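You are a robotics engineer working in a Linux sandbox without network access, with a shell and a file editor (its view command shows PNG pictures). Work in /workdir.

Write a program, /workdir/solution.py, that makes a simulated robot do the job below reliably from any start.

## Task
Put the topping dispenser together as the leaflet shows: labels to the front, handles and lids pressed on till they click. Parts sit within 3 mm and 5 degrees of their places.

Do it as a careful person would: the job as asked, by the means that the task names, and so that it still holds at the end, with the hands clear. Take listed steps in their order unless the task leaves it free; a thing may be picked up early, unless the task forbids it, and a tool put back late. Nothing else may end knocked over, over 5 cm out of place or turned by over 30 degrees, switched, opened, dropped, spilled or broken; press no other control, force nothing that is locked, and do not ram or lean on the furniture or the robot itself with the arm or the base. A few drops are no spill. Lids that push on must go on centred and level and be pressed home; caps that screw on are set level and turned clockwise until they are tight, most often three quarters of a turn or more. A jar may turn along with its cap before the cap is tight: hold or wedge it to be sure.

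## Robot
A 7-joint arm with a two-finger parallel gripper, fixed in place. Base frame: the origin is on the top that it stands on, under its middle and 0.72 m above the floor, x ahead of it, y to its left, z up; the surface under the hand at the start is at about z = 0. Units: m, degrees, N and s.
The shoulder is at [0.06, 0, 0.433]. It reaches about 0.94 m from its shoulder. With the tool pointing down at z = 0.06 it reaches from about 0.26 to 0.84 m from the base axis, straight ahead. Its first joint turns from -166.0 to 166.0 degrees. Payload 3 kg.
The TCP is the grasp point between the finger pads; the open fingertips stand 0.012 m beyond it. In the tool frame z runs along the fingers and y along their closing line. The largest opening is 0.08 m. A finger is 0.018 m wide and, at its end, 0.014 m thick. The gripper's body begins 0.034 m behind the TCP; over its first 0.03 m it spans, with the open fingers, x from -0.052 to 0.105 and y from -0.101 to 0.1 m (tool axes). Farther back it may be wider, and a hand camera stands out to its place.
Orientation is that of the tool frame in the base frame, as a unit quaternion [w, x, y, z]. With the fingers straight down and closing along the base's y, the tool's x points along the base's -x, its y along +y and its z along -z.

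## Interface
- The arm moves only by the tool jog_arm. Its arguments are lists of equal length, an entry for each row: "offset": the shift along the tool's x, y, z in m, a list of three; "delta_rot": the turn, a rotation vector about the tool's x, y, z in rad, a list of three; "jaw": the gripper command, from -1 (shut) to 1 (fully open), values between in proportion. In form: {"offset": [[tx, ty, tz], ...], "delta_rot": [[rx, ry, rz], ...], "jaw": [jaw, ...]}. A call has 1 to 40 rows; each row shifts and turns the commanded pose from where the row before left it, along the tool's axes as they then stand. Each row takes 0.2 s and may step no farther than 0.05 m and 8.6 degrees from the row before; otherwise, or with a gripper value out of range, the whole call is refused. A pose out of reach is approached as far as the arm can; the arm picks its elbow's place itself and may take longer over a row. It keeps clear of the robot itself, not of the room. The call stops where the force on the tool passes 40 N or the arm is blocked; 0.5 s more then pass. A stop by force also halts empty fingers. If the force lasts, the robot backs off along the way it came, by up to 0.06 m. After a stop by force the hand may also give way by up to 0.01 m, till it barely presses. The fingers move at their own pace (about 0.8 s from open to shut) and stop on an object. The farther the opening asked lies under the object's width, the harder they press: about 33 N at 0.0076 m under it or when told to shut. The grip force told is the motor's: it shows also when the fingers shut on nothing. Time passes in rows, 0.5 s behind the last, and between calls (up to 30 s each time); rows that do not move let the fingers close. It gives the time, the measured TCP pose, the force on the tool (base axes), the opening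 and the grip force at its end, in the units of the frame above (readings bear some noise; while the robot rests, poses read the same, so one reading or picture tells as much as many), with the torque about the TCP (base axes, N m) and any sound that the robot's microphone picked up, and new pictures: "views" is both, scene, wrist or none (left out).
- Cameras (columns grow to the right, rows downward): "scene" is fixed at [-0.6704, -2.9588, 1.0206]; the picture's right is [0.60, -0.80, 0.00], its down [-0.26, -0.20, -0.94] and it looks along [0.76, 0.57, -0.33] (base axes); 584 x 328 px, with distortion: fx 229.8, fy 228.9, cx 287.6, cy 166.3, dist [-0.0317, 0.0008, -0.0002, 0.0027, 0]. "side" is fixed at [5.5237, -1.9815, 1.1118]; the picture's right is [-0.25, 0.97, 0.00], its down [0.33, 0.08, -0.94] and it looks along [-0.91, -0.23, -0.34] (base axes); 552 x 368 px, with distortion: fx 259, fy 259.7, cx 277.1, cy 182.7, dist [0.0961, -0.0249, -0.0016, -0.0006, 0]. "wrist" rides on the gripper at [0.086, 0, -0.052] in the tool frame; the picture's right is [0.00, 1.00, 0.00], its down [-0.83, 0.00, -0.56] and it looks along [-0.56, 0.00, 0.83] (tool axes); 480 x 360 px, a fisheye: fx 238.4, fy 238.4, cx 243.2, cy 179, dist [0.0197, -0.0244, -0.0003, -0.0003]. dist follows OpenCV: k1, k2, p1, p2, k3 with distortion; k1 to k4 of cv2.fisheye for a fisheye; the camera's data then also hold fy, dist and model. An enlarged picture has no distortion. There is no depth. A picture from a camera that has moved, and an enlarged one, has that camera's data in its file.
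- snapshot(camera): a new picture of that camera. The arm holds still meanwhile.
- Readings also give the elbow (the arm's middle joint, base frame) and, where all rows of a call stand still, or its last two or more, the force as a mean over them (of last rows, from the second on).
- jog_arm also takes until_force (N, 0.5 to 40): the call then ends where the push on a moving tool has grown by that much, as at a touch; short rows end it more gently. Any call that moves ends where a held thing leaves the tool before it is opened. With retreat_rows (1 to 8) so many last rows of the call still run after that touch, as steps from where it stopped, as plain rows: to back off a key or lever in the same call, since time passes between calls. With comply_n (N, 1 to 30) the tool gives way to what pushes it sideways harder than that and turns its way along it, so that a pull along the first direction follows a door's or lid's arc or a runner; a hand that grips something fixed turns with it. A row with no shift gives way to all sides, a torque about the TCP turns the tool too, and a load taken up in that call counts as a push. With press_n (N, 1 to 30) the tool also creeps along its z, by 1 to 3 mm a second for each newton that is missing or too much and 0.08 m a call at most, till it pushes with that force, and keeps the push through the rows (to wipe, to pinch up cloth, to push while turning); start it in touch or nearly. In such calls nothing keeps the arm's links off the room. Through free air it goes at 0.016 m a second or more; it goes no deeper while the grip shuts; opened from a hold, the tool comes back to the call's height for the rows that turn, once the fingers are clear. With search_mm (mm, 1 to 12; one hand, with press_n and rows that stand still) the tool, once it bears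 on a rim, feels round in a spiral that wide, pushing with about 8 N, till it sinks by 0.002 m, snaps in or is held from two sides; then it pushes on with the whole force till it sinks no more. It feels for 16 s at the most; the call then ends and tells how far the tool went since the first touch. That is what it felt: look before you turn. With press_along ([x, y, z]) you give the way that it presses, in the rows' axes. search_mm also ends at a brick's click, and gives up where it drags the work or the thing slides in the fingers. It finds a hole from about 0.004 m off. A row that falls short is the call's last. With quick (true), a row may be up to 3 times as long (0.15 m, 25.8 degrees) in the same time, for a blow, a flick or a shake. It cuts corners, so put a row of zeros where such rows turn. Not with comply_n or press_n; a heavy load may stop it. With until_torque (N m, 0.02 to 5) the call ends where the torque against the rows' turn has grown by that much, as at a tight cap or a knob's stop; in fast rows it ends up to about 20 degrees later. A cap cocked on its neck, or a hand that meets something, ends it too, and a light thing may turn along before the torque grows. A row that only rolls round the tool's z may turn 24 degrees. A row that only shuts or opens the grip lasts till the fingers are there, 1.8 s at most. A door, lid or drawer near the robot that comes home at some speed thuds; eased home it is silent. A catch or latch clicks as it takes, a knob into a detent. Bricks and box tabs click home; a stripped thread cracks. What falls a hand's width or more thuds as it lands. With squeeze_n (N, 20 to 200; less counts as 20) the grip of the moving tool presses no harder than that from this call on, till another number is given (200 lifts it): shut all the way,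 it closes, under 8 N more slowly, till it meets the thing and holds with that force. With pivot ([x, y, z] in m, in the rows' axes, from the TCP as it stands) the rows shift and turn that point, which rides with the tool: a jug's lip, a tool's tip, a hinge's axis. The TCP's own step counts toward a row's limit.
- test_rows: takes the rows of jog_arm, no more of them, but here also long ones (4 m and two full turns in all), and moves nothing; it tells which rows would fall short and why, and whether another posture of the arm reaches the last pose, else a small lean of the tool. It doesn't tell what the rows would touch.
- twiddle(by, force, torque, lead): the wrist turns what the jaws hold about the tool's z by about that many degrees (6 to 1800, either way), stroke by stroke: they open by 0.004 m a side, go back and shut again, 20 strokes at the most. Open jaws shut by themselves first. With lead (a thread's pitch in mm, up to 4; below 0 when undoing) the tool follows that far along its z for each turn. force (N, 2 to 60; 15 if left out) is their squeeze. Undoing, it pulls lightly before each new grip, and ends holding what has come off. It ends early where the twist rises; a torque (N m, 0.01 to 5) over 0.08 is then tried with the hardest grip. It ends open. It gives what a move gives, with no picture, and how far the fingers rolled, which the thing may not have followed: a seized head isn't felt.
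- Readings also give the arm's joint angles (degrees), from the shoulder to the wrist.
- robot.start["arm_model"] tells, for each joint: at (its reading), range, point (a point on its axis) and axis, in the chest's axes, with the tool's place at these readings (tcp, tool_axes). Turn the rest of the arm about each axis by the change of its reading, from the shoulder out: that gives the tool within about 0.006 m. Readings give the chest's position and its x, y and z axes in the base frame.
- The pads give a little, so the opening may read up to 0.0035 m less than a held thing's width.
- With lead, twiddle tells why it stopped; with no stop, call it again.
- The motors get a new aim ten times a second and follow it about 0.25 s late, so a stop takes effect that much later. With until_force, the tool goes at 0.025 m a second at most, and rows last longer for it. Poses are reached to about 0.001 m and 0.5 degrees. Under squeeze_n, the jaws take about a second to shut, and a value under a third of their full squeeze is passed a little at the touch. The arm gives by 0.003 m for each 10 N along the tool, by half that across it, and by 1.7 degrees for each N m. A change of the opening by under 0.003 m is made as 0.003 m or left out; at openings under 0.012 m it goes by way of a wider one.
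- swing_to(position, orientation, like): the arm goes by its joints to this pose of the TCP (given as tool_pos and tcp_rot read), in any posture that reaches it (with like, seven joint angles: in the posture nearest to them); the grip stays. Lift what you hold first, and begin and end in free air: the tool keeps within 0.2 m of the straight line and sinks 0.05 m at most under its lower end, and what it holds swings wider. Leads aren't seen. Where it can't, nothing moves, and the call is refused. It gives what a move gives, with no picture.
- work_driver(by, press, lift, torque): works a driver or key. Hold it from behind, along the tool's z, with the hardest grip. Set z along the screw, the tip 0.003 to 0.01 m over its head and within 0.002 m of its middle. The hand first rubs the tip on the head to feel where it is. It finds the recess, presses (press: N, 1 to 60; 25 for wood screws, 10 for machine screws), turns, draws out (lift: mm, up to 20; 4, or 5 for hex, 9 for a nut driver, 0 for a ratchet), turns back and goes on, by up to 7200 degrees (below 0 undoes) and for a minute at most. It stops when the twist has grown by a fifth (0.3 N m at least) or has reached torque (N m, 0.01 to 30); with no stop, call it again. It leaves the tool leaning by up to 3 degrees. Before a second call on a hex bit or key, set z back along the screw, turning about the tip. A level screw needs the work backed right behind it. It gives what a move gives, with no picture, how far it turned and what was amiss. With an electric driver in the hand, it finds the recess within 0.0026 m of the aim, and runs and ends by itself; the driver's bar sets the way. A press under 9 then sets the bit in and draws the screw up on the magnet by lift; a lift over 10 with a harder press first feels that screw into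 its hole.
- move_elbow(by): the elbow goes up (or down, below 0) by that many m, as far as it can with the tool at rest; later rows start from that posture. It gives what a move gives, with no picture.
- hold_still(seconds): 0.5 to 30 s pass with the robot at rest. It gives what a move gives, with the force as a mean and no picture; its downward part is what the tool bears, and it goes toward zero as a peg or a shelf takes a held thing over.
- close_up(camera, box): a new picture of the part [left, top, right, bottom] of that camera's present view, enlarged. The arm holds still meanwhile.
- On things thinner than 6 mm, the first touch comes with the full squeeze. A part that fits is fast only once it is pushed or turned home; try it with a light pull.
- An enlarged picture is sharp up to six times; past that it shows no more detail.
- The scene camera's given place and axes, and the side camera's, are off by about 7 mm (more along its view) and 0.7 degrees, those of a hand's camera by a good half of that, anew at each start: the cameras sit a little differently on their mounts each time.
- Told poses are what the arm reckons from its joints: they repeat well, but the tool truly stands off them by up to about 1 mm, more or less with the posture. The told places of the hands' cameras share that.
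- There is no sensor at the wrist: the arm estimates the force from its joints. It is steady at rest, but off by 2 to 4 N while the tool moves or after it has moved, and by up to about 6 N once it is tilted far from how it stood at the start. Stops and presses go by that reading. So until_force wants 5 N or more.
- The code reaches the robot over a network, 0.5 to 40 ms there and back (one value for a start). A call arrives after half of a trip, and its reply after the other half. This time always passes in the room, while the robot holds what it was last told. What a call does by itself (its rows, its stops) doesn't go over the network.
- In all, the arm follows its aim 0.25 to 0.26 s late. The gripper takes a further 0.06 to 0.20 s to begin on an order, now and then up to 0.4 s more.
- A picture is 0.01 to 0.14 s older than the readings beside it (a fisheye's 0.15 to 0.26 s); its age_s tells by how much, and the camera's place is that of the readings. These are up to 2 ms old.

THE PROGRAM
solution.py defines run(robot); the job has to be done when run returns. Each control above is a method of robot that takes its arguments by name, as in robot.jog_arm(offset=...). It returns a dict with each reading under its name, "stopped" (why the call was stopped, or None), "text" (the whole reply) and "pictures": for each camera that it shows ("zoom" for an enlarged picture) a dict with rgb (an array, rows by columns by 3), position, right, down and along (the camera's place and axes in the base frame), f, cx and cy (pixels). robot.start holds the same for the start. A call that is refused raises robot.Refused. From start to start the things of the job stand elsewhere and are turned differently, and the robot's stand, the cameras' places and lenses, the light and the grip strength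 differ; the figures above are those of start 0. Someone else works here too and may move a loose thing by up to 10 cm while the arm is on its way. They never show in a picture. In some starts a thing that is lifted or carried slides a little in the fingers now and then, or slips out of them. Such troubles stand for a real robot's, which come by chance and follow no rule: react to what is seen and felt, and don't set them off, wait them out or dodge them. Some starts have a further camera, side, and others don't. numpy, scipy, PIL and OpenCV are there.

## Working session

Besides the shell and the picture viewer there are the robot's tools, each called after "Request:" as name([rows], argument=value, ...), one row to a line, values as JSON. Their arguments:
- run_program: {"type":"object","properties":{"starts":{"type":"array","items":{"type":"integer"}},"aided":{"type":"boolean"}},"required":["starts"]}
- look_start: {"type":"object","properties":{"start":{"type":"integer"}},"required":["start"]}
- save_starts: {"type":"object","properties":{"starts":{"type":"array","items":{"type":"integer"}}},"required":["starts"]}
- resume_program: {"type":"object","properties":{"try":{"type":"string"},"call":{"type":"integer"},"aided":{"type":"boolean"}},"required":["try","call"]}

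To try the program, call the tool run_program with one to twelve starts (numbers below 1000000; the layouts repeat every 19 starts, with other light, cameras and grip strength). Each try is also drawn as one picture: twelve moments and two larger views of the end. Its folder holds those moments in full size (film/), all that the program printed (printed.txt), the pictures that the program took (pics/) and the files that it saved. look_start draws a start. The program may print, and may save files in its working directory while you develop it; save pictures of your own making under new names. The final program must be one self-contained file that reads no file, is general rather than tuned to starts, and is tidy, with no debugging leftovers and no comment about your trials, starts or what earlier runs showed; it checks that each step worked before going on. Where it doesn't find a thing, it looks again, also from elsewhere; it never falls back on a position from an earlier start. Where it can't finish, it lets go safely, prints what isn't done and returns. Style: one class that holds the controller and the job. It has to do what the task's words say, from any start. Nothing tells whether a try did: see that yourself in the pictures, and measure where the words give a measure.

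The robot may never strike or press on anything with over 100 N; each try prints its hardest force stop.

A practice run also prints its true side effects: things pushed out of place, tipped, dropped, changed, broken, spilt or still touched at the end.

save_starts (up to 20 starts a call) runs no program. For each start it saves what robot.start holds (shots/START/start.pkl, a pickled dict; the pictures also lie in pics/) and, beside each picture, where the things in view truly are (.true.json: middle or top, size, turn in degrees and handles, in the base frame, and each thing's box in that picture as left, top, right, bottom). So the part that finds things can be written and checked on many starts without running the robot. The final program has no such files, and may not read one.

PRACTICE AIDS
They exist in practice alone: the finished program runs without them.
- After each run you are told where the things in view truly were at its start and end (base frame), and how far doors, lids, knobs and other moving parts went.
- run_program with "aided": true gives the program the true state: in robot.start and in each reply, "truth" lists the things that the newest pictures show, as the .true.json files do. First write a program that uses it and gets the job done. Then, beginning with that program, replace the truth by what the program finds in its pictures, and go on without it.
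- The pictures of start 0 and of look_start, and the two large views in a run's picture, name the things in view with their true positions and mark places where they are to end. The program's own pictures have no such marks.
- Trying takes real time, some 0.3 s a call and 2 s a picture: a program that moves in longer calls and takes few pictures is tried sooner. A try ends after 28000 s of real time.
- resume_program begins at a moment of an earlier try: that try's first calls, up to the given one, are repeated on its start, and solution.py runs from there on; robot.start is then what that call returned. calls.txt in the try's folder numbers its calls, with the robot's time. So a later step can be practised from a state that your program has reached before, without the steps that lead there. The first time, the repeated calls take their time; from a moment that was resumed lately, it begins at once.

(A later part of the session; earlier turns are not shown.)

```bash
cd /workdir; cat src/i_grasp.py
```

```text
    # --------------------------------------------------------------- planning

    def fitted(self, kind, slot):
        """The part of that kind in the slot, or None."""
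        return next((thing for thing in self.things if thing.kind == kind and thing.slot == slot), None)

    def assembled(self):
        return [thing for thing in self.things if thing.slot is not None]

    def loose(self, kind=None):
        return [thing for thing in self.things
                if thing.kind in self.PARTS and thing.slot is None and kind in (None, thing.kind)]

    def mate(self, kind, slot):
        return self.stand if kind == "chute" else self.fitted(self.PARTS[kind].onto, slot)

    def belongs(self, part, slot):
        return part.kind != "hopper" or part.colour == self.colours[slot]

    def goal(self, kind, slot, like=None):
        """Where the part belongs; of its like turns, the one nearest to the given pose."""
        pose = self.mate(kind, slot).pose @ self.shift(*np.array(self.PARTS[kind].place) * MM)
        if kind == "chute":
            pose = pose @ self.shift(0.1 * slot - 0.05)
        return pose if like is None else self.twin(kind, pose, like)

    def twin(self, kind, pose, like):
        axis, step = self.PARTS[kind].twins
        return max((pose @ self.turn(axis, angle) for angle in range(0, 360, step)),
                   key=lambda other: np.sum(other[:3, :3] * like[:3, :3]))

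    def grasps(self, part, tilts, aside=False):
        """Ways to take a part where it lies; with aside, also those that only serve to move it."""
        x, y, z = np.eye(3)
        ring = [self.turn("z" if part.kind == "lid" else "y", angle)[:3, 0] for angle in range(0, 180, 15)]
        holds = {
            "chute": [((0, 0, 70), (x, y), 56, 0), ((0, 0, 78), (x, y), 56, 10)],
            "wheel": [((0, -36.5, 0.5), ring, 8, 0), ((0, -39.5, 5), ring[:1], 8, 15)],
            "handle": [((0, -3, 0), ring, 32, 0), ((0, -7, 0), ring[:1], 32, 5), ((0, -7, 5), ring[:1], 32, 12)],
            "hopper": [((0, 0, 80), (x, y), 56, 0), ((0, 0, 90), (x, y), 56, 10)],
            "lid": [((0, 0, 25.5), ring, 18, 0)],
        }[part.kind]
        if aside:
            holds += {
                "chute": [((0, 0, up), (x, y), 56, 20) for up in (38, 54)]
                + [((0, 0, 13), (x, y), 44, 25)] * int(part.pose[2, 2] < -0.9),
                "wheel": [((0, along, 0), (x,), 40, 5 + abs(along - 7)) for along in (-6, 7, 20)] + [((0, 42.5, 0), (x,), 8, 20)],
                "handle": [((0, 0, 7), (y,), 20, 30)],
                "hopper": [((0, 0, up), (x, y), 56, 20) for up in (12, 22, 36, 50, 65)],
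                "lid": [((0, 0, 8), (x, y), 56, 20)] + [((side, 0, 8), (y,), 56, 25) for side in (-16, 16)],
            }[part.kind]
        found = []
        for point, ways, width, cost in holds:
            opening = min(80, width + 22) * MM
            for way, side, tilt in itertools.product(ways, (1, -1), tilts):
                way = side * part.pose[:3, :3] @ way
                if abs(way[2]) < (0.13 if ways is ring else 0.52):
                    lean = np.radians(abs(tilt))
                    tip = (12 * np.cos(lean) + 9 * np.sin(lean)) * MM
                    place = self.apply(part.pose, np.array(point) * MM)
                    place[2] = max(place[2] + (tip - 12 * MM) * (part.kind == "lid"),
                                   tip + 2.5 * MM + abs(way[2]) * (opening / 2 + 0.015))
                    tool = (self.shift(*place) @ self.turn("z", np.degrees(np.arctan2(-way[0], way[1])))
                            @ self.turn("x", np.degrees(np.arcsin(way[2]))) @ self.tool_pose((0, 0, 0), 0, tilt))
                    grip = np.linalg.solve(tool, part.pose)
                    end_on = part.kind == "wheel" and grip[0, 3] < -0.01
                    found.append(SimpleNamespace(grip=grip, width=width * MM, tilt=tilt, opening=opening,
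                                                 cost=cost + abs(tilt) / 2 + 35 * end_on))
        return found

    def strain(self, part, tools, opening, backs=((0, 0, 0), (0, 0, 0.04), (0, 0, 0.08))):
        """How awkward each tool pose and the way to it are: infinite where they can't be, more where
        the like has failed before, and BLOCKED more for each loose part that is in the way."""
        tools, things = np.array(tools), self.others(part)
        movable = np.array([thing.kind in self.PARTS and thing.slot is None for thing in things])
        gaps, room = np.ones((len(tools), len(things))), np.full(len(tools), 90.0)
        gaps[:, 0] = self.lowest(self.hand_at(tools, 0, 6))
        for back in [*backs, None]:
            usable = (gaps[:, ~movable].min(1) > 2 * MM) & (room > 3)
            if back is not None and usable.any():
                nearer, less = self.clearance(self.shift(*back) @ tools[usable], opening, things)
                gaps[usable], room[usable] = np.minimum(gaps[usable], nearer), np.minimum(room[usable], less)
        blocks = movable & (gaps < 4 * MM)
        costs = 60 * np.exp(-np.where(blocks, 1, gaps).min(1).clip(0) / (6 * MM)) + 2 * np.maximum(0, 22 - room)
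        for failed in self.failed:
            alike = np.einsum("nij,ij->n", tools[:, :3, :3], failed[:3, :3]) > 1 + 2 * np.cos(np.radians(18))
            costs += 50 * alike * (np.linalg.norm(tools[:, :3, 3] - failed[:3, 3], axis=1) < 0.03)
        return np.where(usable, costs + self.BLOCKED * blocks.sum(1), np.inf)

    def passes(self, plan):
        """The tool poses that the hand passes at the plan's part, and its opening there."""
        if plan.grasp is None:
            tools, opening = [self.shift(*share * plan.way) @ plan.tool for share in (0, 0.5, 1)], 0
        else:
            tools, opening = [plan.part.pose @ np.linalg.inv(plan.grasp.grip)], plan.grasp.opening
        return [self.shift(z=up) @ tool for tool in tools for up in (0, 0.04, 0.08)], opening

    def in_the_way(self, plan):
        things = [thing for thing in self.loose() if thing is not plan.part]
        gaps = self.clearance(*self.passes(plan), things)[0]
        return [thing for thing, gap in zip(things, gaps.T) if gap.min() < 4 * MM]

    def best_grasps(self, part, grasps, count):
        """The easiest of the grasps, with the strain of the pick added to their cost."""
        for opening in {grasp.opening for grasp in grasps}:
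            group = [grasp for grasp in grasps if grasp.opening == opening]
            tools = [part.pose @ np.linalg.inv(grasp.grip) for grasp in group]
            clear = self.separation(self.hand_at(tools, opening), part) > 1.5 * MM
            for grasp, cost in zip(group, np.where(clear, self.strain(part, tools, opening), np.inf)):
                grasp.cost += cost
        return sorted((grasp for grasp in grasps if np.isfinite(grasp.cost)), key=lambda grasp: grasp.cost)[:count]

    @staticmethod
    def turns_left(part):
        """How many quarter turns bring the part the same way up as it is to be fitted."""
        if part.kind in ("wheel", "handle"):
            return int(abs(part.pose[2, 1]) > 0.3)
        return int(part.pose[2, 2] < 0.9) + int(part.pose[2, 2] < -0.4)

    def ready(self, part):
        return not (part.leaning or self.turns_left(part))

    def plan_fit(self, part, slot):
        """The best way to take the part from where it lies to its slot, or None."""
        spec, goal = self.PARTS[part.kind], self.goal(part.kind, slot)
        grasps = self.best_grasps(part, self.grasps(part, range(-30, 41, 10)), 100) if self.ready(part) else []
        if not grasps:
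            return None
        axis, step = spec.twins
        angles = range(0, 360, step) if axis == "z" else (0, -15, 15, -30, 30)
        options = list(itertools.product(grasps, angles))
        tools = [goal @ self.turn(axis, angle) @ np.linalg.inv(grasp.grip) for grasp, angle in options]
        plans = []
        for standoff, above, extra in ((22, 0.025, 0), (10, 0.005, 60)):
            out = -goal[:3, :3] @ spec.way * (spec.depth + standoff) * MM
            costs = self.strain(part, tools, grasps[0].width + 0.01, [(0, 0, 0), out, (0, 0, 0.05), out + (0, 0, above)])
            costs += [extra + grasp.cost + abs(angle) / 3 * (axis == "y") for grasp, angle in options]
            best = costs.argmin()
            if np.isfinite(costs[best]):
                plans.append(SimpleNamespace(part=part, grasp=options[best][0], tool=tools[best], slot=slot,
                                             standoff=standoff, cost=costs[best]))
            if costs[best] < 100:
                break
        return min(plans, key=lambda plan: plan.cost, default=None)

    def free_spots(self, part, count=8):
        """The most open places among those between which the parts lay, and the room round them."""
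        cells = self.level(0)[::4, ::4].reshape(-1, 3)
        reach = np.linalg.norm(cells[:, :2] - self.shoulder[:2], axis=1)
        cells = cells[(self.inside(cells) > 0) & (reach > 0.24) & (reach < 0.66)]
        posts = self.placed_boxes(np.array([[self.shift(*cell[:2], 0.03)] for cell in cells]), [MM, MM, 0.03])
        room = np.min([0.05 + self.inside(cells), *(self.separation(posts, thing) for thing in self.others(part))], 0)
        spots = []
        for index in np.argsort(-room):
            if room[index] > 0.05 and all(np.linalg.norm(cells[index] - spot) > 0.05 for spot, _ in spots):
                spots.append((cells[index], room[index]))
        return spots[:count]

    def plan_move(self, part, slot=None, keep_clear=None, righting=False):
        """The best way to set the part down elsewhere, or None; with righting, turned toward the way up that it needs.

        With slot, it is to be easy to go on from there; with keep_clear, out of the way of that plan.
        """
        pairs = self.rightings(part) if righting else [
            (grasp, self.levelling(part, grasp)) for grasp in self.best_grasps(part, self.grasps(part, range(-45, 66, 5), True), 6)]
        options = [SimpleNamespace(part=part, grasp=grasp, tool=self.set_down(part, grasp, tilt, spot[:2], yaw), slot=None,
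                                   cost=grasp.cost + 400 * max(0, 0.14 - room) + 60 * np.linalg.norm(spot - part.pose[:3, 3]))
                   for (grasp, tilt), (spot, room), yaw in itertools.product(pairs, self.free_spots(part), range(0, 360, 30))]
        if not options:
            return None
        costs = self.strain(part, [option.tool for option in options], max(grasp.opening for grasp, _ in pairs))
        if keep_clear is not None:
            hand = self.hand_at(*self.passes(keep_clear))
            for index in np.flatnonzero(np.isfinite(costs)):
                placed = self.thing(part.kind, None, options[index].tool @ options[index].grasp.grip)
                costs[index] += self.BLOCKED * (self.separation(hand, placed).min() < 0.015)
        for option, cost in zip(options, costs):
            option.cost += cost if cost < self.BLOCKED else np.inf
        options = sorted((option for option in options if np.isfinite(option.cost)), key=lambda option: option.cost)
        if slot is None or not options:
            return options[0] if options else None
        home, tried = (part.pose, part.leaning), []
        for option in options:
            part.pose, part.leaning = self.rested(part.kind, option.tool @ option.grasp.grip), False
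            if len(tried) < 8 and not any(np.less(self.gap(part.pose, pose), (0.1, 40)).all() for _, pose in tried):
                option.then = self.prospect(part, slot)
                option.cost += option.then + self.BLOCKED * self.turns_left(part)
                tried.append((option, part.pose))
                if option.then < 70:
                    break
        part.pose, part.leaning = home
        return min((option for option, _ in tried), key=lambda option: option.cost)

    def prospect(self, part, slot):
        """How awkward the part's next step toward the slot is."""
        steps = [self.plan_fit(part, slot)] if self.ready(part) else [grasp for grasp, _ in self.rightings(part)]
        return min((step.cost for step in steps if step), default=10 * self.BLOCKED)

    def levelling(self, part, grasp):
        """The tilt of the tool at which the held part comes nearest to a way in which it can lie."""
        def lean(tilt):
            pose, axis = self.tool_pose((0, 0, 0), 0, tilt) @ grasp.grip, "xyz".index(self.PARTS[part.kind].twins[0])
            slopes = np.arcsin(np.clip([pose[2, axis], self.rested(part.kind, pose)[2, axis]], -1, 1))
            return np.degrees(np.ptp(slopes)) + abs(tilt - grasp.tilt) / 4

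        return min(range(-40, 61, 4), key=lean) if part.leaning else grasp.tilt

    def plan_push(self, part):
        """The best way to push a part that can't be taken toward where there is more room, or None."""
        middle, top = self.middle(part), self.apply(part.pose, self.shapes[part.kind].corners)[:, 2].max()
        axes = self.shift(*-self.stand.pose[:3, 3]) @ self.stand.pose
        hands = axes @ [self.tool_pose((0, 0, 0), yaw, tilt) for yaw in range(0, 360, 30) for tilt in range(-45, 61, 15)]
        hands[:, :3, 3] = np.c_[-0.012 * hands[:, :2, 2], -self.lowest(self.hand_at(hands, 0))]
        hands = np.vstack([self.shift(*middle[:2], max(2.5 * MM, share * top)) @ hands for share in (0, 0.3, 0.7)])
        hands = hands[self.lowest([boxes[:, :6] for boxes in self.hand_at(hands, 0)]) < 0.72 * top]
        plans = []
        for heading in range(0, 360, 15):
            way = 0.07 * (axes @ self.turn("z", heading))[:3, 0]
            room = self.room_round(part, [self.shift(*share * way) for share in np.linspace(0, 1, 5)])
            if room.min() < min(room[0], 5 * MM) - 2 * MM or self.inside(middle + way) < min(0, self.inside(middle)):
                continue
            starts = np.array([self.shift(*-share * way) @ hands for share in np.arange(0.2, 1.1, 0.06)])
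            gaps = self.separation(self.hand_at(starts.reshape(-1, 4, 4), 0), part).reshape(starts.shape[:2])
            starts = starts[np.argmax(gaps > 4 * MM, 0), range(len(hands))][gaps.max(0) > 4 * MM]
            starts = starts[(self.separation(self.hand_at(self.shift(*0.15 * way) @ starts, 0, 6), part) > 0)
                            & (self.separation(self.hand_at(self.shift(z=0.03) @ starts, 0), part) > 2 * MM)]
            if len(starts):
                costs = self.strain(part, starts, 0, [(0, 0, 0), (0, 0, 0.04), (0, 0, 0.08), way / 2, way, way + (0, 0, 0.05)])
                self.log("shove", heading, len(starts), costs.min())  #D
                costs += 300 * np.abs(starts[:, 2, 3] - 0.012 - 0.3 * top)
                outward = min(np.linalg.norm((middle + way - self.shoulder)[:2]), 0.3)
                plans.append(SimpleNamespace(part=part, grasp=None, slot=None, tool=starts[costs.argmin()], way=way,
                                             cost=costs.min() - 1000 * (min(room[-1], 0.08) + outward)))
        return min((plan for plan in plans if np.isfinite(plan.cost)), key=lambda plan: plan.cost, default=None)

    def rightings(self, part):
        """The easiest grasps, each with the tilt of the tool that turns the part toward the way up that it needs."""
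        swing = 72 if part.kind == "handle" else 36 if part.kind == "lid" and part.pose[2, 2] < -0.95 else 90
        pairs = [(grasp, grasp.tilt + way * swing) for way in (-1, 1)
                 for grasp in self.best_grasps(part, self.grasps(part, -way * np.array([25, 36, 47, 58]), True), 24)]
        pairs = [pair for pair in pairs if self.righted(part, self.tool_pose((0, 0, 0), 0, pair[1]) @ pair[0].grip)
                 and self.lowest(self.hand_at([self.set_down(part, *pair, (0, 0), 0)], 0, 6))[0] > 2 * MM]
        return sorted(pairs, key=lambda pair: pair[0].cost)[:4]

    def righted(self, part, pose):
        """Whether the part, let go at the pose, is nearer to the way up that it needs."""
        pose = self.rested(part.kind, pose)
        return abs(pose[2, 1]) < 0.3 if part.kind == "handle" else pose[2, 2] > part.pose[2, 2] + 0.15

    def set_down(self, part, grasp, tilt, place, yaw):
        """The tool pose at which the held part touches the table at the place."""
        tool, shape = self.tool_pose((0, 0, 0), yaw, tilt), self.shapes[part.kind]
        middle, corners = (self.apply(tool @ grasp.grip, points) for points in (shape.middle, shape.corners))
        return self.shift(*(place - middle[:2]), -corners[:, 2].min()) @ tool

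    def rested(self, kind, pose):
        """The pose in which a part comes to lie on the table when it is let go at the pose."""
        ups = np.array(self.PARTS[kind].rests, float)
        if kind in ("wheel", "handle"):
            pose = max((pose @ self.turn("y", angle) for angle in range(0, 360, 60 if kind == "wheel" else 5)),
                       key=lambda other: other[2, 2])
        else:
            ups = np.vstack([self.apply(self.turn("z", angle), ups) for angle in range(0, 360, 90)])
        up = max(ups @ pose[:3, :3].T, key=lambda way: way[2])
        return self.lay(kind, self.upright(up) @ pose, self.apply(pose, self.shapes[kind].middle)[:2])

    def upright(self, up):
        """The least turn that makes the direction point up."""
        axis = np.cross(up, (0, 0, 1)) + (1e-9, 0, 0)
        return self.screw(np.r_[0, 0, 0, axis / np.linalg.norm(axis) * np.arctan2(np.hypot(*up[:2]), up[2])])

    def lay(self, kind, pose, place):
        """The pose shifted so that the part lies on the table with its middle over the place."""
        shape = self.shapes[kind]
        return self.shift(*(place - self.apply(pose, shape.middle)[:2]), -self.apply(pose, shape.corners)[:, 2].min()) @ pose

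    def cramped(self):
        """Those newly found parts that will be much harder to take once the steps up to theirs are done."""
        def ease(part):
            grasps = self.best_grasps(part, self.grasps(part, range(-20, 41, 10), True), 1)
            return grasps[0].cost % self.BLOCKED if grasps else np.inf

        real, parts = self.things, [part for part in self.loose() if part.new]
        now, later = [ease(part) for part in parts], {}
        self.things = list(real)
        for kind in self.PARTS:
            self.things += [self.thing(kind, None, self.goal(kind, slot), slot) for slot in (0, 1)]
            later.update({index: ease(part) for index, part in enumerate(parts) if part.kind == kind})
        self.things = real
        self.log("cramped", [(part.kind, now[index], later[index]) for index, part in enumerate(parts) if later[index] > 15])  #D
        for index, part in enumerate(parts):
            part.new = later[index] >= now[index] + 40
        return [part for part in parts if part.new]

    def plan_regrasp(self, part, slot):
        """The best move after which the part is easier to fit, or None."""
        righting = self.plan_move(part, slot, righting=True) if self.turns_left(part) else None
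        if righting and righting.grasp.cost < self.BLOCKED:
            return righting
        plain = self.plan_move(part, slot)
        return plain if not righting or plain and max(plain.grasp.cost, plain.then) < self.BLOCKED else righting

    def plan_part(self, kind, slot):
        """The next move of a part of the kind toward the slot, or None."""
        parts = [part for part in self.loose(kind) if self.belongs(part, slot)]
        if not parts:
            raise LookupError(f"no {kind} is to be seen")
        plans = [self.plan_fit(part, slot) for part in parts if self.ready(part) and (kind != "hopper" or self.find_label(part))]
        if min((plan.cost for plan in plans if plan), default=np.inf) > 0.8 * self.BLOCKED:
            plans += [self.plan_regrasp(part, slot) for part in parts]
        return (min(filter(None, plans), key=lambda plan: plan.cost + 40 * (plan.slot is None), default=None)
                or next(filter(None, map(self.plan_push, parts)), None))

    def unblock(self, plan):
        """The plan, or the move that has to come first because a loose part is in its way. None if there is none."""
        for _ in range(4):
            blockers = self.in_the_way(plan) if plan else []
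            if not blockers:
                return plan
            plan = self.plan_move(blockers[0], keep_clear=plan) or self.plan_push(blockers[0])
        return None

    def plan(self, kind, slot):
        """The next move toward getting a part into the slot: first of all, of what is or will be in the way."""
        strays = [part for part in self.loose() if part.leaning] + self.cramped()
        plans = (self.unblock(self.plan_move(part) or self.plan_push(part)) for part in strays)
        return next(filter(None, plans), None) or self.unblock(self.plan_part(kind, slot))
```

```bash
cd /workdir; cat src/j_act.py; cat dev/build.py
```

```text
    # --------------------------------------------------------------- handling

    def feel(self, goal, force=8, step=0.004):
        """Goes straight toward the goal until something resists. False if something did."""
        free = self.jog(self.line(self.tool, goal, step), rest=2, until_force=force)
        if self.held and not self.holding():
            raise RuntimeError(f"the {self.held.kind} slipped out of the fingers")
        return free

    def holding(self):
        return self.held is not None and self.reading["grip_width"] > self.width - 4 * MM

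    def take(self, part, grasp):
        """Takes hold of a loose part and lifts it clear."""
        self.set_jaw(grasp.opening)
        self.go(self.shift(z=0.08) @ part.pose @ np.linalg.inv(grasp.grip))
        self.look_again(part)
        tool = part.pose @ np.linalg.inv(grasp.grip)
        if not (self.settle(self.shift(z=0.08) @ tool, 2 * MM) and self.feel(tool, step=0.005)
                and self.settle(tool, 0.6 * MM)):
            self.log("unsettled", self.delta(tool, self.tool), np.degrees(self.angles), self.force, self.reading["text"][:300])  #D
            raise RuntimeError(f"the hand can't get down to the {part.kind}")
        self.look_again(part)
        distance, angle = self.gap(part.pose, tool @ grasp.grip)
        if distance > 5 * MM or angle > 10:
            raise RuntimeError(f"the {part.kind} has moved")
        self.set_jaw(0)
        self.log("width", self.reading["grip_width"], self.force)  #D
        trouble = f"the fingers missed the {part.kind}"
        if abs(self.reading["grip_width"] - grasp.width + 0.7 * MM) < 3.5 * MM:
            self.held, self.width, self.returns = part, grasp.width, 0
            self.grip = self.first_grip = grasp.grip
            lifts = [self.shift(z=up) for up in np.arange(0.02, 0.1, 0.01)]
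            if self.feel(lifts[np.argmax(self.room_round(part, lifts) > 0)] @ tool, 12, 0.005):
                return
            self.feel(tool)
            trouble = f"the {part.kind} is caught"
        self.let_go(grasp.opening)
        self.forget(part)
        raise RuntimeError(trouble)

    def shove(self, plan):
        """Pushes a loose part along the table with the shut fingers."""
        self.set_jaw(0.02)
        self.go(self.shift(z=0.08) @ plan.tool)
        self.look_again(plan.part)
        self.set_jaw(0)
        pushed = self.feel(plan.tool, step=0.005) and self.feel(self.shift(*plan.way) @ plan.tool, step=0.005)
        self.forget(plan.part)
        self.failed.append(plan.tool)
        if not pushed:
            raise RuntimeError(f"the {plan.part.kind} can't be pushed")
        self.move([self.shift(*-0.1 * plan.way) @ self.tool])
        self.rise(0.06)

    def let_go(self, opening, rest=0):
        """Opens the fingers and lifts the hand off the part."""
        self.held = None
        self.set_jaw(opening)
        self.move([], rest)
        self.rise(0.06)

    def held_outline(self):
        return self.outline(self.thing(self.held.kind, None, self.tool @ self.grip), 0.008)

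    def put_down(self, tool):
        """Sets the held part on the table, with the hand at about that pose."""
        part = self.held
        self.go(self.shift(z=0.03) @ tool)
        view = self.close_up(self.held_outline())
        self.measure_grip(view)
        self.show("put", view, [(part.kind, self.tool @ self.grip)])  #D
        if part.kind not in ("wheel", "handle") and (tool @ self.grip)[2, 2] > 0.95:
            tool = self.rested(part.kind, tool @ self.grip) @ np.linalg.inv(self.grip)
        tool = self.shift(z=-self.apply(tool @ self.grip, self.shapes[part.kind].corners)[:, 2].min()) @ tool
        self.settle(self.shift(z=0.02) @ tool, MM)
        self.feel(self.shift(z=-MM) @ tool, 6, 0.003)
        self.log("put", part.kind, self.delta(tool, self.tool), self.force)  #D
        part.pose, part.leaning, part.new = self.rested(part.kind, self.tool @ self.grip), False, False
        self.let_go(self.width + 0.008, 3)

    def way(self):
        """The direction in which the held part goes home."""
        return self.stand.pose[:3, :3] @ self.PARTS[self.held.kind].way

    def before(self, tool, back):
        """The tool's pose with the held part drawn out of its place and that many mm farther."""
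        return self.shift(*-self.way() * (self.PARTS[self.held.kind].depth + back) * MM) @ tool

    def short(self, tool):
        return (tool[:3, 3] - self.tool[:3, 3]) @ self.way()

    def align(self, slot, like, back):
        """Brings the held part before its place, by a picture that shows both.

        Returns the tool's pose with the part home.
        """
        part = self.held
        mate = self.mate("wheel" if part.kind == "handle" else part.kind, slot)
        target = self.thing(part.kind, None, self.goal(part.kind, slot))
        beside = self.outline(mate, 0.005) if part.kind == "handle" else self.outline(target, 0.02)
        view = self.close_up(np.vstack([self.held_outline(), beside]))
        self.measure_grip(view)
        self.show("align", view, [(part.kind, self.tool @ self.grip), (mate.kind, mate.pose)])  #D
        self.measure_mate(mate, view, part.kind != "handle")
        tool = self.goal(part.kind, slot, like @ self.grip) @ np.linalg.inv(self.grip)
        if min(self.separation(self.hand_at([tool], self.width), thing)[0] for thing in self.others()) < -2 * MM:
            raise RuntimeError(f"the {part.kind} has slid too far in the fingers")
        self.settle(self.before(tool, back))
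        if self.gap(self.tool, self.before(tool, back))[0] > MM: self.log("unsettled", self.delta(self.before(tool, back), self.tool), np.degrees(self.angles))  #D
        if self.gap(self.tool, self.before(tool, back))[0] > 4 * MM:
            raise RuntimeError("the arm can't get there")
        return tool

    def push_in(self, tool):
        """Lowers the held part into its place. False if it didn't get there."""
        self.feel(self.shift(*self.way() * 4 * MM) @ tool, 8, 0.002)
        self.log("push", self.short(tool) * 1000, self.delta(tool, self.tool, self.stand.pose), self.force, self.truth(self.held, self.tool @ self.grip, True))  #D
        return self.short(tool) < min(0.45 * self.PARTS[self.held.kind].depth, 6) * MM

    def press(self, limit, count):
        """Presses on step by step, up to the limit (N), until there is a click. False if none came."""
        for _ in range(count):
            if "snap" in self.heard or -self.force @ self.way() > limit:
                break
            stopped = not self.jog([self.shift(*self.way() * 1.5 * MM) @ self.tool], rest=3)
            self.log("press", self.force)  #D
            if stopped:
                break
        return "snap" in self.heard

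    def push_handle(self, tool):
        """Presses the held handle onto its shaft, which slides back by its play, and draws that forward again."""
        home = self.shift(*self.way() * self.PLAY) @ tool
        self.feel(self.shift(*self.way() * 2 * MM) @ home, 7, 0.002)
        self.log("push", self.short(home) * 1000, self.delta(home, self.tool, self.stand.pose), self.force, self.heard, self.truth(self.held, self.tool @ self.grip, True))  #D
        clicked = "snap" in self.heard or self.short(home) < 5 * MM and self.press(11, 3)
        if clicked:
            self.settle(tool)
        return clicked

    def push_lid(self, tool):
        """Presses the held lid onto its hopper; if it sticks half way in, it is let fall level first."""
        self.push_in(tool)
        if 2.5 * MM < self.short(tool) < 5 * MM:
            self.set_jaw(self.width + 0.005)
            self.set_jaw(0)
        clicked = self.short(tool) < 5 * MM and self.press(45, 18)
        self.jog([self.shift(z=self.GIVE * max(0, self.force[2])) @ self.tool], rest=3)
        return clicked

    def seat(self, plan):
        """Fits the held part into its slot and lets go of it."""
        part = self.held
        push = {"handle": self.push_handle, "lid": self.push_lid}.get(part.kind, self.push_in)
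        self.go(self.before(plan.tool, plan.standoff))
        self.align(plan.slot, plan.tool, 5)
        for _ in range(4):
            tool = self.align(plan.slot, plan.tool, 2)
            self.heard = ""
            if push(tool):
                break
            self.move(self.line(self.tool, self.before(tool, 8), 0.004), rest=3)
        else:
            raise RuntimeError(f"the {part.kind} doesn't go in")
        part.slot = plan.slot
        part.pose = self.goal(part.kind, plan.slot)
        self.let_go(self.width + 0.01)
        if not self.sits(part, 0.35):
            self.forget(part)
            raise RuntimeError(f"the {part.kind} hasn't stayed in its place")

    # -------------------------------------------------------------------- job

    def recover(self, tried=None):
        """Frees the hand after a step toward the tried pose has failed; a part that it holds goes back."""
        self.jog([], rest=6)
        if self.held and self.reading["grip_width"] < 2.5 * MM:
            self.log("DROPPED", self.held.kind, (self.tool @ self.grip)[:3, 3], self.truth(self.held, self.tool @ self.grip))  #D
            self.held.pose = self.tool @ self.grip
            self.forget(self.held)
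            self.held = None
            self.set_jaw(0.014)
        elif tried is not None:
            self.failed.append(tried)
        self.rise(0.06)
        if self.held:
            self.put_back()

    def put_back(self):
        """Returns the held part to the table; where it isn't sure how that hangs in the fingers, from high up and by feel."""
        part, self.returns = self.held, self.returns + 1
        if self.returns == 1 and self.holding() and self.measure_grip(self.close_up(self.held_outline())):
            self.put_down(self.refuge)
            return
        self.log("HANGING", self.held.kind, self.reading["grip_width"], self.returns)  #D
        self.width = self.reading["grip_width"]
        if self.returns < 4 and not self.fly(self.shift(z=0.08) @ self.refuge):
            raise RuntimeError("the arm can't get there")
        self.jog(self.line(self.tool, self.shift(z=self.refuge[2, 3] - self.tool[2, 3]) @ self.tool, 0.004), until_force=6)
        part.pose = self.tool @ self.grip
        self.forget(part)
        self.let_go(min(0.08, self.width + 0.02))

    def start_over(self, kind, count):
        """There is no way on with the parts as they are mapped: they are looked for anew, but only a few times."""
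        for part in self.loose(kind):
            self.forget(part)
        raise (RuntimeError if count < 4 else LookupError)(f"there is no way to take a {kind} and fit it")

    def install(self, kind, slot):
        """Gets a part of the kind into the slot, clearing the way for it and trying again as needed."""
        trouble, tried, dead_ends = None, None, itertools.count(1)
        if self.missing(kind):
            self.searches = len(self.ROUNDS)
        for _ in range(24):
            try:
                if trouble:
                    self.recover(tried)
                trouble, tried = None, None
                self.survey()
                if self.fitted(kind, slot):
                    return
                plan = self.plan(kind, slot)
                if plan is None:
                    self.start_over(kind, next(dead_ends))
                self.log("PLAN", kind, slot, plan.part.kind, "fit" if plan.slot is not None else "move", plan.grasp.tilt if plan.grasp else "SHOVE", plan.cost, self.to_polar(plan.tool))  #D
                if plan.grasp is None:
                    tried = plan.tool
                    self.shove(plan)
                    continue
                tried = plan.part.pose @ np.linalg.inv(plan.grasp.grip)
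                self.refuge = plan.tool if plan.part.leaning else tried
                self.take(plan.part, plan.grasp)
                tried = plan.tool
                if plan.slot is None:
                    self.put_down(plan.tool)
                else:
                    self.seat(plan)
            except RuntimeError as error:
                self.log("ERROR", kind, slot, error)  #D
                trouble = error
        if not self.fitted(kind, slot):
            raise trouble or RuntimeError(f"no {kind} could be brought into place")

    def withdraw(self):
        """Lets go of what is still held, on the table, and lifts the hand clear."""
        for _ in range(6):
            try:
                if self.held:
                    self.recover()
                above = self.shift(z=max(0.02, 0.42 - self.tool[2, 3])) @ self.tool
                if self.fly(above) or self.fly(self.from_polar([0.4, self.to_polar(self.tool)[1], 0.42, 0, 0, 0])):
                    return
            except RuntimeError as error:
                print("While withdrawing:", error)

    def inspect(self):
        """Takes a last look at the dispenser from the front. What isn't seen in its place no longer counts as fitted."""
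        front = self.stand.pose @ self.shift(0, -0.06, 0.15)
        self.face(front[:3, 3], tilt=25, skip=self.assembled(), normal=-front[:3, 1])
        for part in self.assembled()[::-1]:
            if part.kind in ("handle", "hopper", "lid") and not self.sits(part, 0.3):
                part.slot = None

    def run(self):
        try:
            self.survey()
            slots = sorted((0, 1), key=lambda slot: self.to_polar(self.goal("chute", slot) @ self.DOWN)[0])
            for kind, slot in itertools.product(self.PARTS, slots):
                self.install(kind, slot)
            self.inspect()
        except (LookupError, RuntimeError) as error:
            print("Stopped:", error)
        self.withdraw()
        undone = [f"{self.SIDES[slot]} {kind}" for kind in self.PARTS for slot in (0, 1) if not self.fitted(kind, slot)]
        print("Not fitted: " + ", ".join(undone) if undone else "The dispenser is put together.")


def run(robot):
    DispenserJob(robot).run()
import sys,glob,re
src=''.join(open(f).read() for f in sorted(glob.glob('/workdir/src/*.py')))
if len(sys.argv)>1:
    src+=''.join('\n\n'+open('/workdir/dev/'+a+'.py').read() for a in sys.argv[1:])
else:
    src=''.join(l for l in src.splitlines(True) if not l.rstrip().endswith('#D'))
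open('/workdir/solution.py','w').write(src); compile(src,'solution.py','exec'); print(len(src.splitlines()),'lines')
```

```bash
cd /workdir; cp -r src bak/src_ctx10; cat dev/top.py; cat dev/dbg.py; cat dev/lg.sh; cat dev/t41.py
```

```text
from rp import *
from scipy.spatial import ConvexHull
ims=[]
for r in sys.argv[1:]:
    j,_,d=rstate(r,13); views=[rwide(j,r,n) for n in range(1,7)]
    xs,ys=np.arange(-0.3,1.1,0.003),np.arange(1.0,-0.8,-0.003); cells=np.dstack([*np.meshgrid(xs,ys),np.zeros((len(ys),len(xs)))])
    best=np.full(cells.shape[:2],9.); out=np.zeros(cells.shape,np.uint8)
    for v in views[1:]:
        px=j.project(v,cells); ok=~j.hidden(v,cells.reshape(-1,3),j.hand(v)).reshape(best.shape)
        dist=np.linalg.norm(cells-j.eye(v),axis=2); m=ok&(dist<best); best[m]=dist[m]
        out[m]=cv2.remap(v.rgb,px[...,0].astype('f'),px[...,1].astype('f'),1)[m]
    P=lambda p:(int((p[0]+0.3)/0.003),int((1.0-p[1])/0.003))
    j.table+=[j.middle(t)[:2] for t in j.loose()]+list(j.apply(j.stand.pose,j.shapes['stand'].corners)[:,:2])
    h=np.array(j.table)[ConvexHull(j.table).vertices]; cv2.polylines(out,[np.array([P(p) for p in h])],True,(255,255,0))
    cv2.circle(out,P((0.06,0)),int(0.2/0.003),(255,0,255)); cv2.circle(out,P((0.06,0)),int(0.75/0.003),(255,0,255))
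    cv2.putText(out,r,(5,15),0,0.5,(255,255,0)); ims.append(out)
cv2.imwrite('/tmp/a.png',np.hstack(ims)[:,:,::-1])
import time as _time, pickle as _pickle
_KIND={'dispenser stand':'stand','chute':'chute','paddle wheel':'wheel','green hopper':'hopper','orange hopper':'hopper','dispenser handle':'handle','hopper lid':'lid','leaflet':'leaflet'}
_T0=_time.time(); _LOG=open('log.txt','w'); _N=[0]; _W=[0]; _TR=[[]]
def _fmt(x):
    if isinstance(x,(float,np.floating)): return '%.3g'%x if abs(x)<1 else '%.2f'%x
    if isinstance(x,np.ndarray): return '['+' '.join(_fmt(float(round(v,3))) for v in x.ravel())+']'
    if isinstance(x,(list,tuple)): return '('+' '.join(_fmt(v) for v in x)+')'
    if isinstance(x,dict): return '{'+' '.join('%s:%s'%(k,_fmt(v)) for k,v in x.items())+'}'
    return str(x)
def _log(self,*a):
    _LOG.write('%4.0f %4.0f '%(_time.time()-_T0,self.reading.get('clock',0))+' '.join(_fmt(x) for x in a)+'\n'); _LOG.flush()
def _delta(self,a,b,axes=None):
    R=np.eye(3) if axes is None else axes[:3,:3]
    return np.r_[(b[:3,3]-a[:3,3])@R*1000,Rotation.from_matrix(b[:3,:3]@a[:3,:3].T).as_rotvec(degrees=True)@R].round(1)
def _truth(self,thing,pose=None,rel=False):
    pose=thing.pose if pose is None else pose
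    c=self.apply(pose,self.shapes[thing.kind].middle)
    ts=[t for t in _TR[0] if _KIND.get(t['name'])==thing.kind]
    if not ts: return 'T-'
    t=min(ts,key=lambda t:np.linalg.norm(t['centre']-c)); yaw=np.degrees(np.arctan2(pose[1,0],pose[0,0]))
    per={'chute':180,'lid':90,'handle':180}.get(thing.kind,360)
    out='T'+_fmt(((c-t['centre'])*1000).round(1))+' y%.1f t%s'%((yaw-t['yaw']+per/2)%per-per/2,t['tilt'])
    st=[u for u in _TR[0] if u['name']=='dispenser stand']
    if rel and st: out+=' rel'+_fmt(((np.array(t['centre'])-[*st[0]['centre'][:2],0])@self.turn('z',st[0]['yaw'])[:3,:3]*1000).round(1))+' %d'%((t['yaw']-st[0]['yaw']+180)%360-180)
    return out
def _show(self,name,v,items):
    _N[0]+=1; sc=1.5
    im=cv2.resize((255*(v.rgb/255.)**0.6).astype('uint8'),None,fx=sc,fy=sc,interpolation=cv2.INTER_CUBIC)
    for kind,pose in items:
        shape=self.shapes[kind]
        idx,n,w=self.edges(v,shape,pose,[*[(self.shapes[k],p) for k,p in items if p is not pose],*self.hand(v)])
        if not len(idx): continue
        p=self.project(v,self.apply(pose,shape.points[idx])); m,c=self.find_edges(v,p,n,2)
        for q,mm,cc in zip(p,m,c):
            col=(0,255,0) if abs(mm)<0.8 and cc>0.3 else (255,255,0) if abs(mm)<1.5 and cc>0.3 else (255,0,255)
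            cv2.circle(im,tuple(int(round(x*8)) for x in (q+0.5)*sc-0.5),10,col,-1,cv2.LINE_AA,3)
    cv2.imwrite('d%03d_%s_%s.jpg'%(_N[0],name,items[0][0]),im[::-1,::-1,::-1])
    keep={k:x for k,x in vars(v).items() if k not in('tones','hand')}
    _pickle.dump(dict(view=keep,items=items,mount=self.mount,grip=self.grip,things=[(t.kind,t.colour,t.pose,t.slot,t is self.held) for t in self.things],truth=_TR[0]),open('d%03d.pkl'%_N[0],'wb'))
    self.log('   pic',_N[0])
class _Spy:
    def __init__(s,r): s.r=r; s.start=r.start; s.Refused=r.Refused; _pickle.dump(r.start,open('start.pkl','wb'))
    def __getattr__(s,n):
        f=getattr(s.r,n)
        def call(**k):
            out=f(**k)
            if out.get('truth'): _TR[0]=out['truth']
            for cam,p in (out.get('pictures') or {}).items():
                if cam=='wrist':
                    _W[0]+=1; _pickle.dump(dict(pic={k:v for k,v in p.items() if k!='rgb'},jpg=cv2.imencode('.png',p['rgb'])[1],truth=_TR[0],reading={k:v for k,v in out.items() if k not in('pictures','truth')}),open('w%03d.pkl'%_W[0],'wb'))
                    _LOG.write('%4.0f %4.0f    pic wide %d\n'%(_time.time()-_T0,out.get('clock',0),_W[0]))
            return out
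        return call
DispenserJob.log=_log; DispenserJob.delta=_delta; DispenserJob.truth=_truth; DispenserJob.show=_show
def run(robot):
    try: DispenserJob(_Spy(robot)).run()
    except Exception:
        import traceback; traceback.print_exc(); _LOG.write(traceback.format_exc()); _LOG.flush()
#!/bin/bash
# lg.sh run [pattern] : short view of the logs
for d in /workdir/runs/$1_start${3:-*}; do echo "== $d"; grep -v " pic \|None stopped in row" $d/log.txt | grep -E "${2:-ERROR|push|press|ROUTE|astray|REFUSED|swing off|Trace|Error|missing|\*}" | cut -c6-${W:-190}; done
from t10 import *
import os
def fake(j):
    j.n=[0,0.]
    def swing(q):
        j.n[0]+=1; j.n[1]+=0.8+np.degrees(np.abs(q-j.angles).max())/42; j.angles=q; j.tool=j.forward(q[None])[0][0]; return True
    def jog(path,rest=0,**k):
        for p in path:
            q,ok=j.solve(p[None],j.angles[None],j.joint_range[:,1]); j.angles=q[0]; j.tool=j.forward(q)[0][0]
            if not ok[0]: return False
        return True
    j.swing=swing; j.jog=jog; j.reading=dict(j.reading,stopped=None)
    def op(w): j.jaw=w/0.04-1; j.reading['grip_width']=w
    j.set_jaw=op
if __name__=='__main__':
 for s in ([int(a) for a in sys.argv[1:]] or D):
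    j=world(s); j.things=[t for t in j.things if t.pose[2,3]>-0.5]; out=[]; t0=time.time(); tc=[]; fake(j)
    if os.environ.get('V'): j.log=lambda *a:print('   ',k,*a) if k==os.environ['V'] else 0
    j.table+=[j.middle(t)[:2] for t in j.loose()]+list(j.apply(j.stand.pose,j.shapes['stand'].corners)[:,:2])
    for k in j.PARTS:
        order=sorted((0,1),key=lambda sl:j.to_polar(j.stand.pose@j.shift(0.1*sl-0.05)@j.DOWN)[0])
        for slot in order:
            for n in range(6):
                keep=list(j.things)
                p=j.plan(k,slot)
                if p is None or p.grasp is None:
                    j.things=keep; out.append('FAIL '+k); part=j.loose(k)[0]; part.pose=j.goal(k,slot); part.slot=slot; break
                j.log('PLAN',p.slot,p.cost,j.to_polar(p.tool))
                T=p.part.pose@np.linalg.inv(p.grasp.grip); j.set_jaw(p.grasp.opening); j.n=[0,0]
                t1=time.time(); ok=j.fly(j.shift(z=0.08)@T); tc.append(time.time()-t1); c='f%d'%j.n[0] if ok else 'NOFLY'
                if not ok: j.swing(j.postures([j.shift(z=0.08)@T])[0][0])
                if not j.jog(j.line(j.tool,T,0.005)): c+=' DOWN!'
                j.held,j.grip,j.width=p.part,p.grasp.grip,p.grasp.width
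                j.jog([j.shift(z=0.02)@T]); j.n=[0,0]
                goal=j.shift(z=0.03)@p.tool if p.slot is None else j.before(p.tool,p.standoff)
                if os.environ.get('V')==k and os.environ.get('P'):
                    w=j.low_way(goal) or [goal]; a,rm=j.postures(w)
                    for u in range(0,len(w),4): print(j.to_polar(w[u]),np.degrees(a[u]).round(),rm[u].round())
                if j.creep(goal): c+=' h%d'%j.n[0] if j.n[0] else ''
                else: c+=' FLOWN' if j.fly(goal) else ' STUCK'
                if not j.jog(j.line(j.tool,p.tool,0.005)): c+=' IN!'
                j.held=None; j.set_jaw(j.width+0.01)
                if p.cost>60: c+=' c%.0f'%p.cost
                if p.slot is None: p.part.pose=j.rested(p.part.kind,p.tool@p.grasp.grip); p.part.new=False
                else: p.part.pose=j.goal(k,slot); p.part.slot=slot
                j.rise(0.06)
                if j.tool[2,3]-p.tool[2,3]<0.055: c+=' r%.0f'%((j.tool[2,3]-p.tool[2,3])*1000)
                if p.slot is None: out.append('mv-%s %s'%(p.part.kind[:2],c))
                else: out.append('%s %s'%(k[:2].upper(),c)); break
            else:
                out.append('LOOP '+k); part=j.loose(k)[0]; part.pose=j.goal(k,slot); part.slot=slot
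    print(s,'|'.join(out),'%.0fs %.1f'%(time.time()-t0,max(tc)),flush=True)
```

```bash
cd /workdir/dev; export OMP_NUM_THREADS=1; python3 top.py 034_39 034_49 034_45 034_42; cd ..; W=150 dev/lg.sh 0[23]? "DROPPED" | grep -B1 DROPPED | grep -v "^--" | tail -60
```

```text
 280 DROPPED chute [0.314 0.41 0.102] T[41.90 -141.60 115.60] y31.3 t90
 349 DROPPED chute [0.22 0.05 0.104] T[-26.70 1.10 89.80] y19.1 t90
 458 DROPPED chute [0.421 0.296 0.048] T[1.50 0.2 47.60] y-0.1 t0
 728 DROPPED wheel [0.42 0.3 0.08] T[2.20 -6.90 61.70] y0.7 t90
 942 DROPPED handle [0.41 0.369 0.087] T[-15.00 -79.30 76.90] y-5.7 t180
== /workdir/runs/031_start37
 266 DROPPED wheel [0.236 0.248 0.216] T[0.1 0.1 86.10] y-0.9 t90
 510 DROPPED wheel [0.423 0.331 0.143] T[187.50 82.60 12.60] y-103.7 t90
== /workdir/runs/032_start19
 148 DROPPED chute [0.284 -0.159 0.164] T[-3.70 -11.20 73.40] y-1.1 t34
 642 DROPPED wheel [0.611 -0.098 0.132] T[2.80 39.10 114.20] y-1.4 t90
 791 DROPPED handle [0.547 -0.205 0.122] T[-1.80 13.20 112.10] y48.0 t180
1064 DROPPED hopper [0.134 -0.215 0.094] T[16.30 104.50 113.20] y-6.2 t90
1278 DROPPED lid [0.468 -0.047 0.231] T[-20.70 -6.60 227.70] y-14.9 t145
== /workdir/runs/032_start20
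 256 DROPPED wheel [0.239 -0.152 0.236] T[0.8 0.4 106.40] y-0.2 t90
 400 DROPPED handle [0.465 -0.14 0.083] T[0.2 4.50 18.30] y70.8 t57
 558 DROPPED handle [0.491 -0.166 0.038] T[-3.50 8.70 7.90] y7.2 t180
 742 DROPPED hopper [0.233 -0.156 0.195] T[-0.5 1.70 43.20] y0.3 t0
 892 DROPPED lid [0.238 -0.266 0.303] T[5.40 -107.60 64.00] y5.2 t0
== /workdir/runs/032_start21
 137 DROPPED chute [0.372 0.125 0.162] T[-154.60 191.70 175.70] y-18.4 t90
 563 DROPPED handle [0.533 0.039 0.074] T[-10.20 32.00 63.70] y9.9 t180
 853 DROPPED hopper [0.359 0.201 0.202] T[0 -0.5 50.30] y-0.6 t0
 941 DROPPED lid [0.429 0.03 0.119] T[0.6 4.90 119.10] y0.8 t0
== /workdir/runs/032_start22
 183 DROPPED chute [0.289 0.232 0.162] T[-105.30 42.90 84.50] y0.3 t0
 364 DROPPED hopper [0.493 0.099 0.091] T[114.50 131.20 90.80] y-129.2 t0
 759 DROPPED wheel [0.358 0.282 0.236] T[1.20 2.30 67.20] y1.6 t56
1669 DROPPED handle [0.435 0.488 0.065] T[-1.00 -1.30 27.20] y-78.2 t72
== /workdir/runs/032_start23
 178 DROPPED chute [0.325 0.014 0.08] T[31.80 134.70 93.10] y58.5 t90
 403 DROPPED wheel [0.432 0.171 0.231] T[-101.40 86.80 212.80] y44.8 t90
 626 DROPPED handle [0.444 0.097 0.172] T[17.00 -32.30 161.80] y-23.5 t0
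1288 DROPPED hopper [0.386 -0.006 0.059] T[-5.20 -3.20 58.10] y0.0 t0
== /workdir/runs/032_start24
 199 DROPPED chute [0.134 0.223 0.202] T[33.80 27.00 100.60] y-3.1 t0
== /workdir/runs/032_start25
 133 DROPPED chute [0.346 -0.04 0.163] T[-0.8 0.1 86.20] y0.5 t0
 156 DROPPED chute [0.466 -0.099 0.051] T[-53.90 54.60 64.50] y50.0 t90
 348 DROPPED wheel [0.319 -0.12 0.229] T[59.90 -51.50 211.20] y-55.1 t90
== /workdir/runs/032_start27
 172 DROPPED chute [0.259 0.484 0.162] T[55.50 46.70 167.80] y-81.9 t90
== /workdir/runs/034_start38
 351 DROPPED wheel [0.459 -0.042 0.111] T[-1.70 4.60 93.40] y-0.6 t90
 478 DROPPED handle [0.545 -0.205 0.079] T[-0.3 -24.60 68.60] y60.6 t0
 589 DROPPED handle [0.449 -0.077 0.091] T[44.40 40.40 74.60] y64.9 t147
1318 DROPPED handle [0.483 -0.018 0.038] T[-17.30 10.50 1.60] y19.0 t89
1453 DROPPED handle [0.504 -0.029 0.048] T[12.50 24.70 37.70] y-2.7 t180
== /workdir/runs/034_start39
 458 DROPPED handle [0.378 -0.107 0.07] T[53.00 30.70 54.00] y31.6 t27
 831 DROPPED hopper [0.319 -0.214 0.184] T[84.60 -55.70 32.40] y6.8 t0
 878 DROPPED hopper [0.513 -0.117 0.117] T[-20.80 73.10 12.80] y1.0 t180
1010 DROPPED hopper [0.315 -0.218 0.183] T[82.00 -59.80 31.50] y5.7 t0
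== /workdir/runs/034_start42
 424 DROPPED handle [0.336 0.008 0.095] T[-7.00 -6.70 85.10] y0.3 t0
== /workdir/runs/034_start43
 712 DROPPED lid [0.299 0.08 0.028] T[-2.50 8.80 27.30] y2.0 t0
== /workdir/runs/034_start49
 537 DROPPED handle [0.401 0.403 0.13] T[-1.90 104.20 -0.1] y-0.1 t90grep: /workdir/runs/023_start17/log.txt: No such file or directory
grep: /workdir/runs/033_start1000/log.txt: No such file or directory
grep: /workdir/runs/033_start1001/log.txt: No such file or directory
grep: /workdir/runs/033_start1002/log.txt: No such file or directory
```

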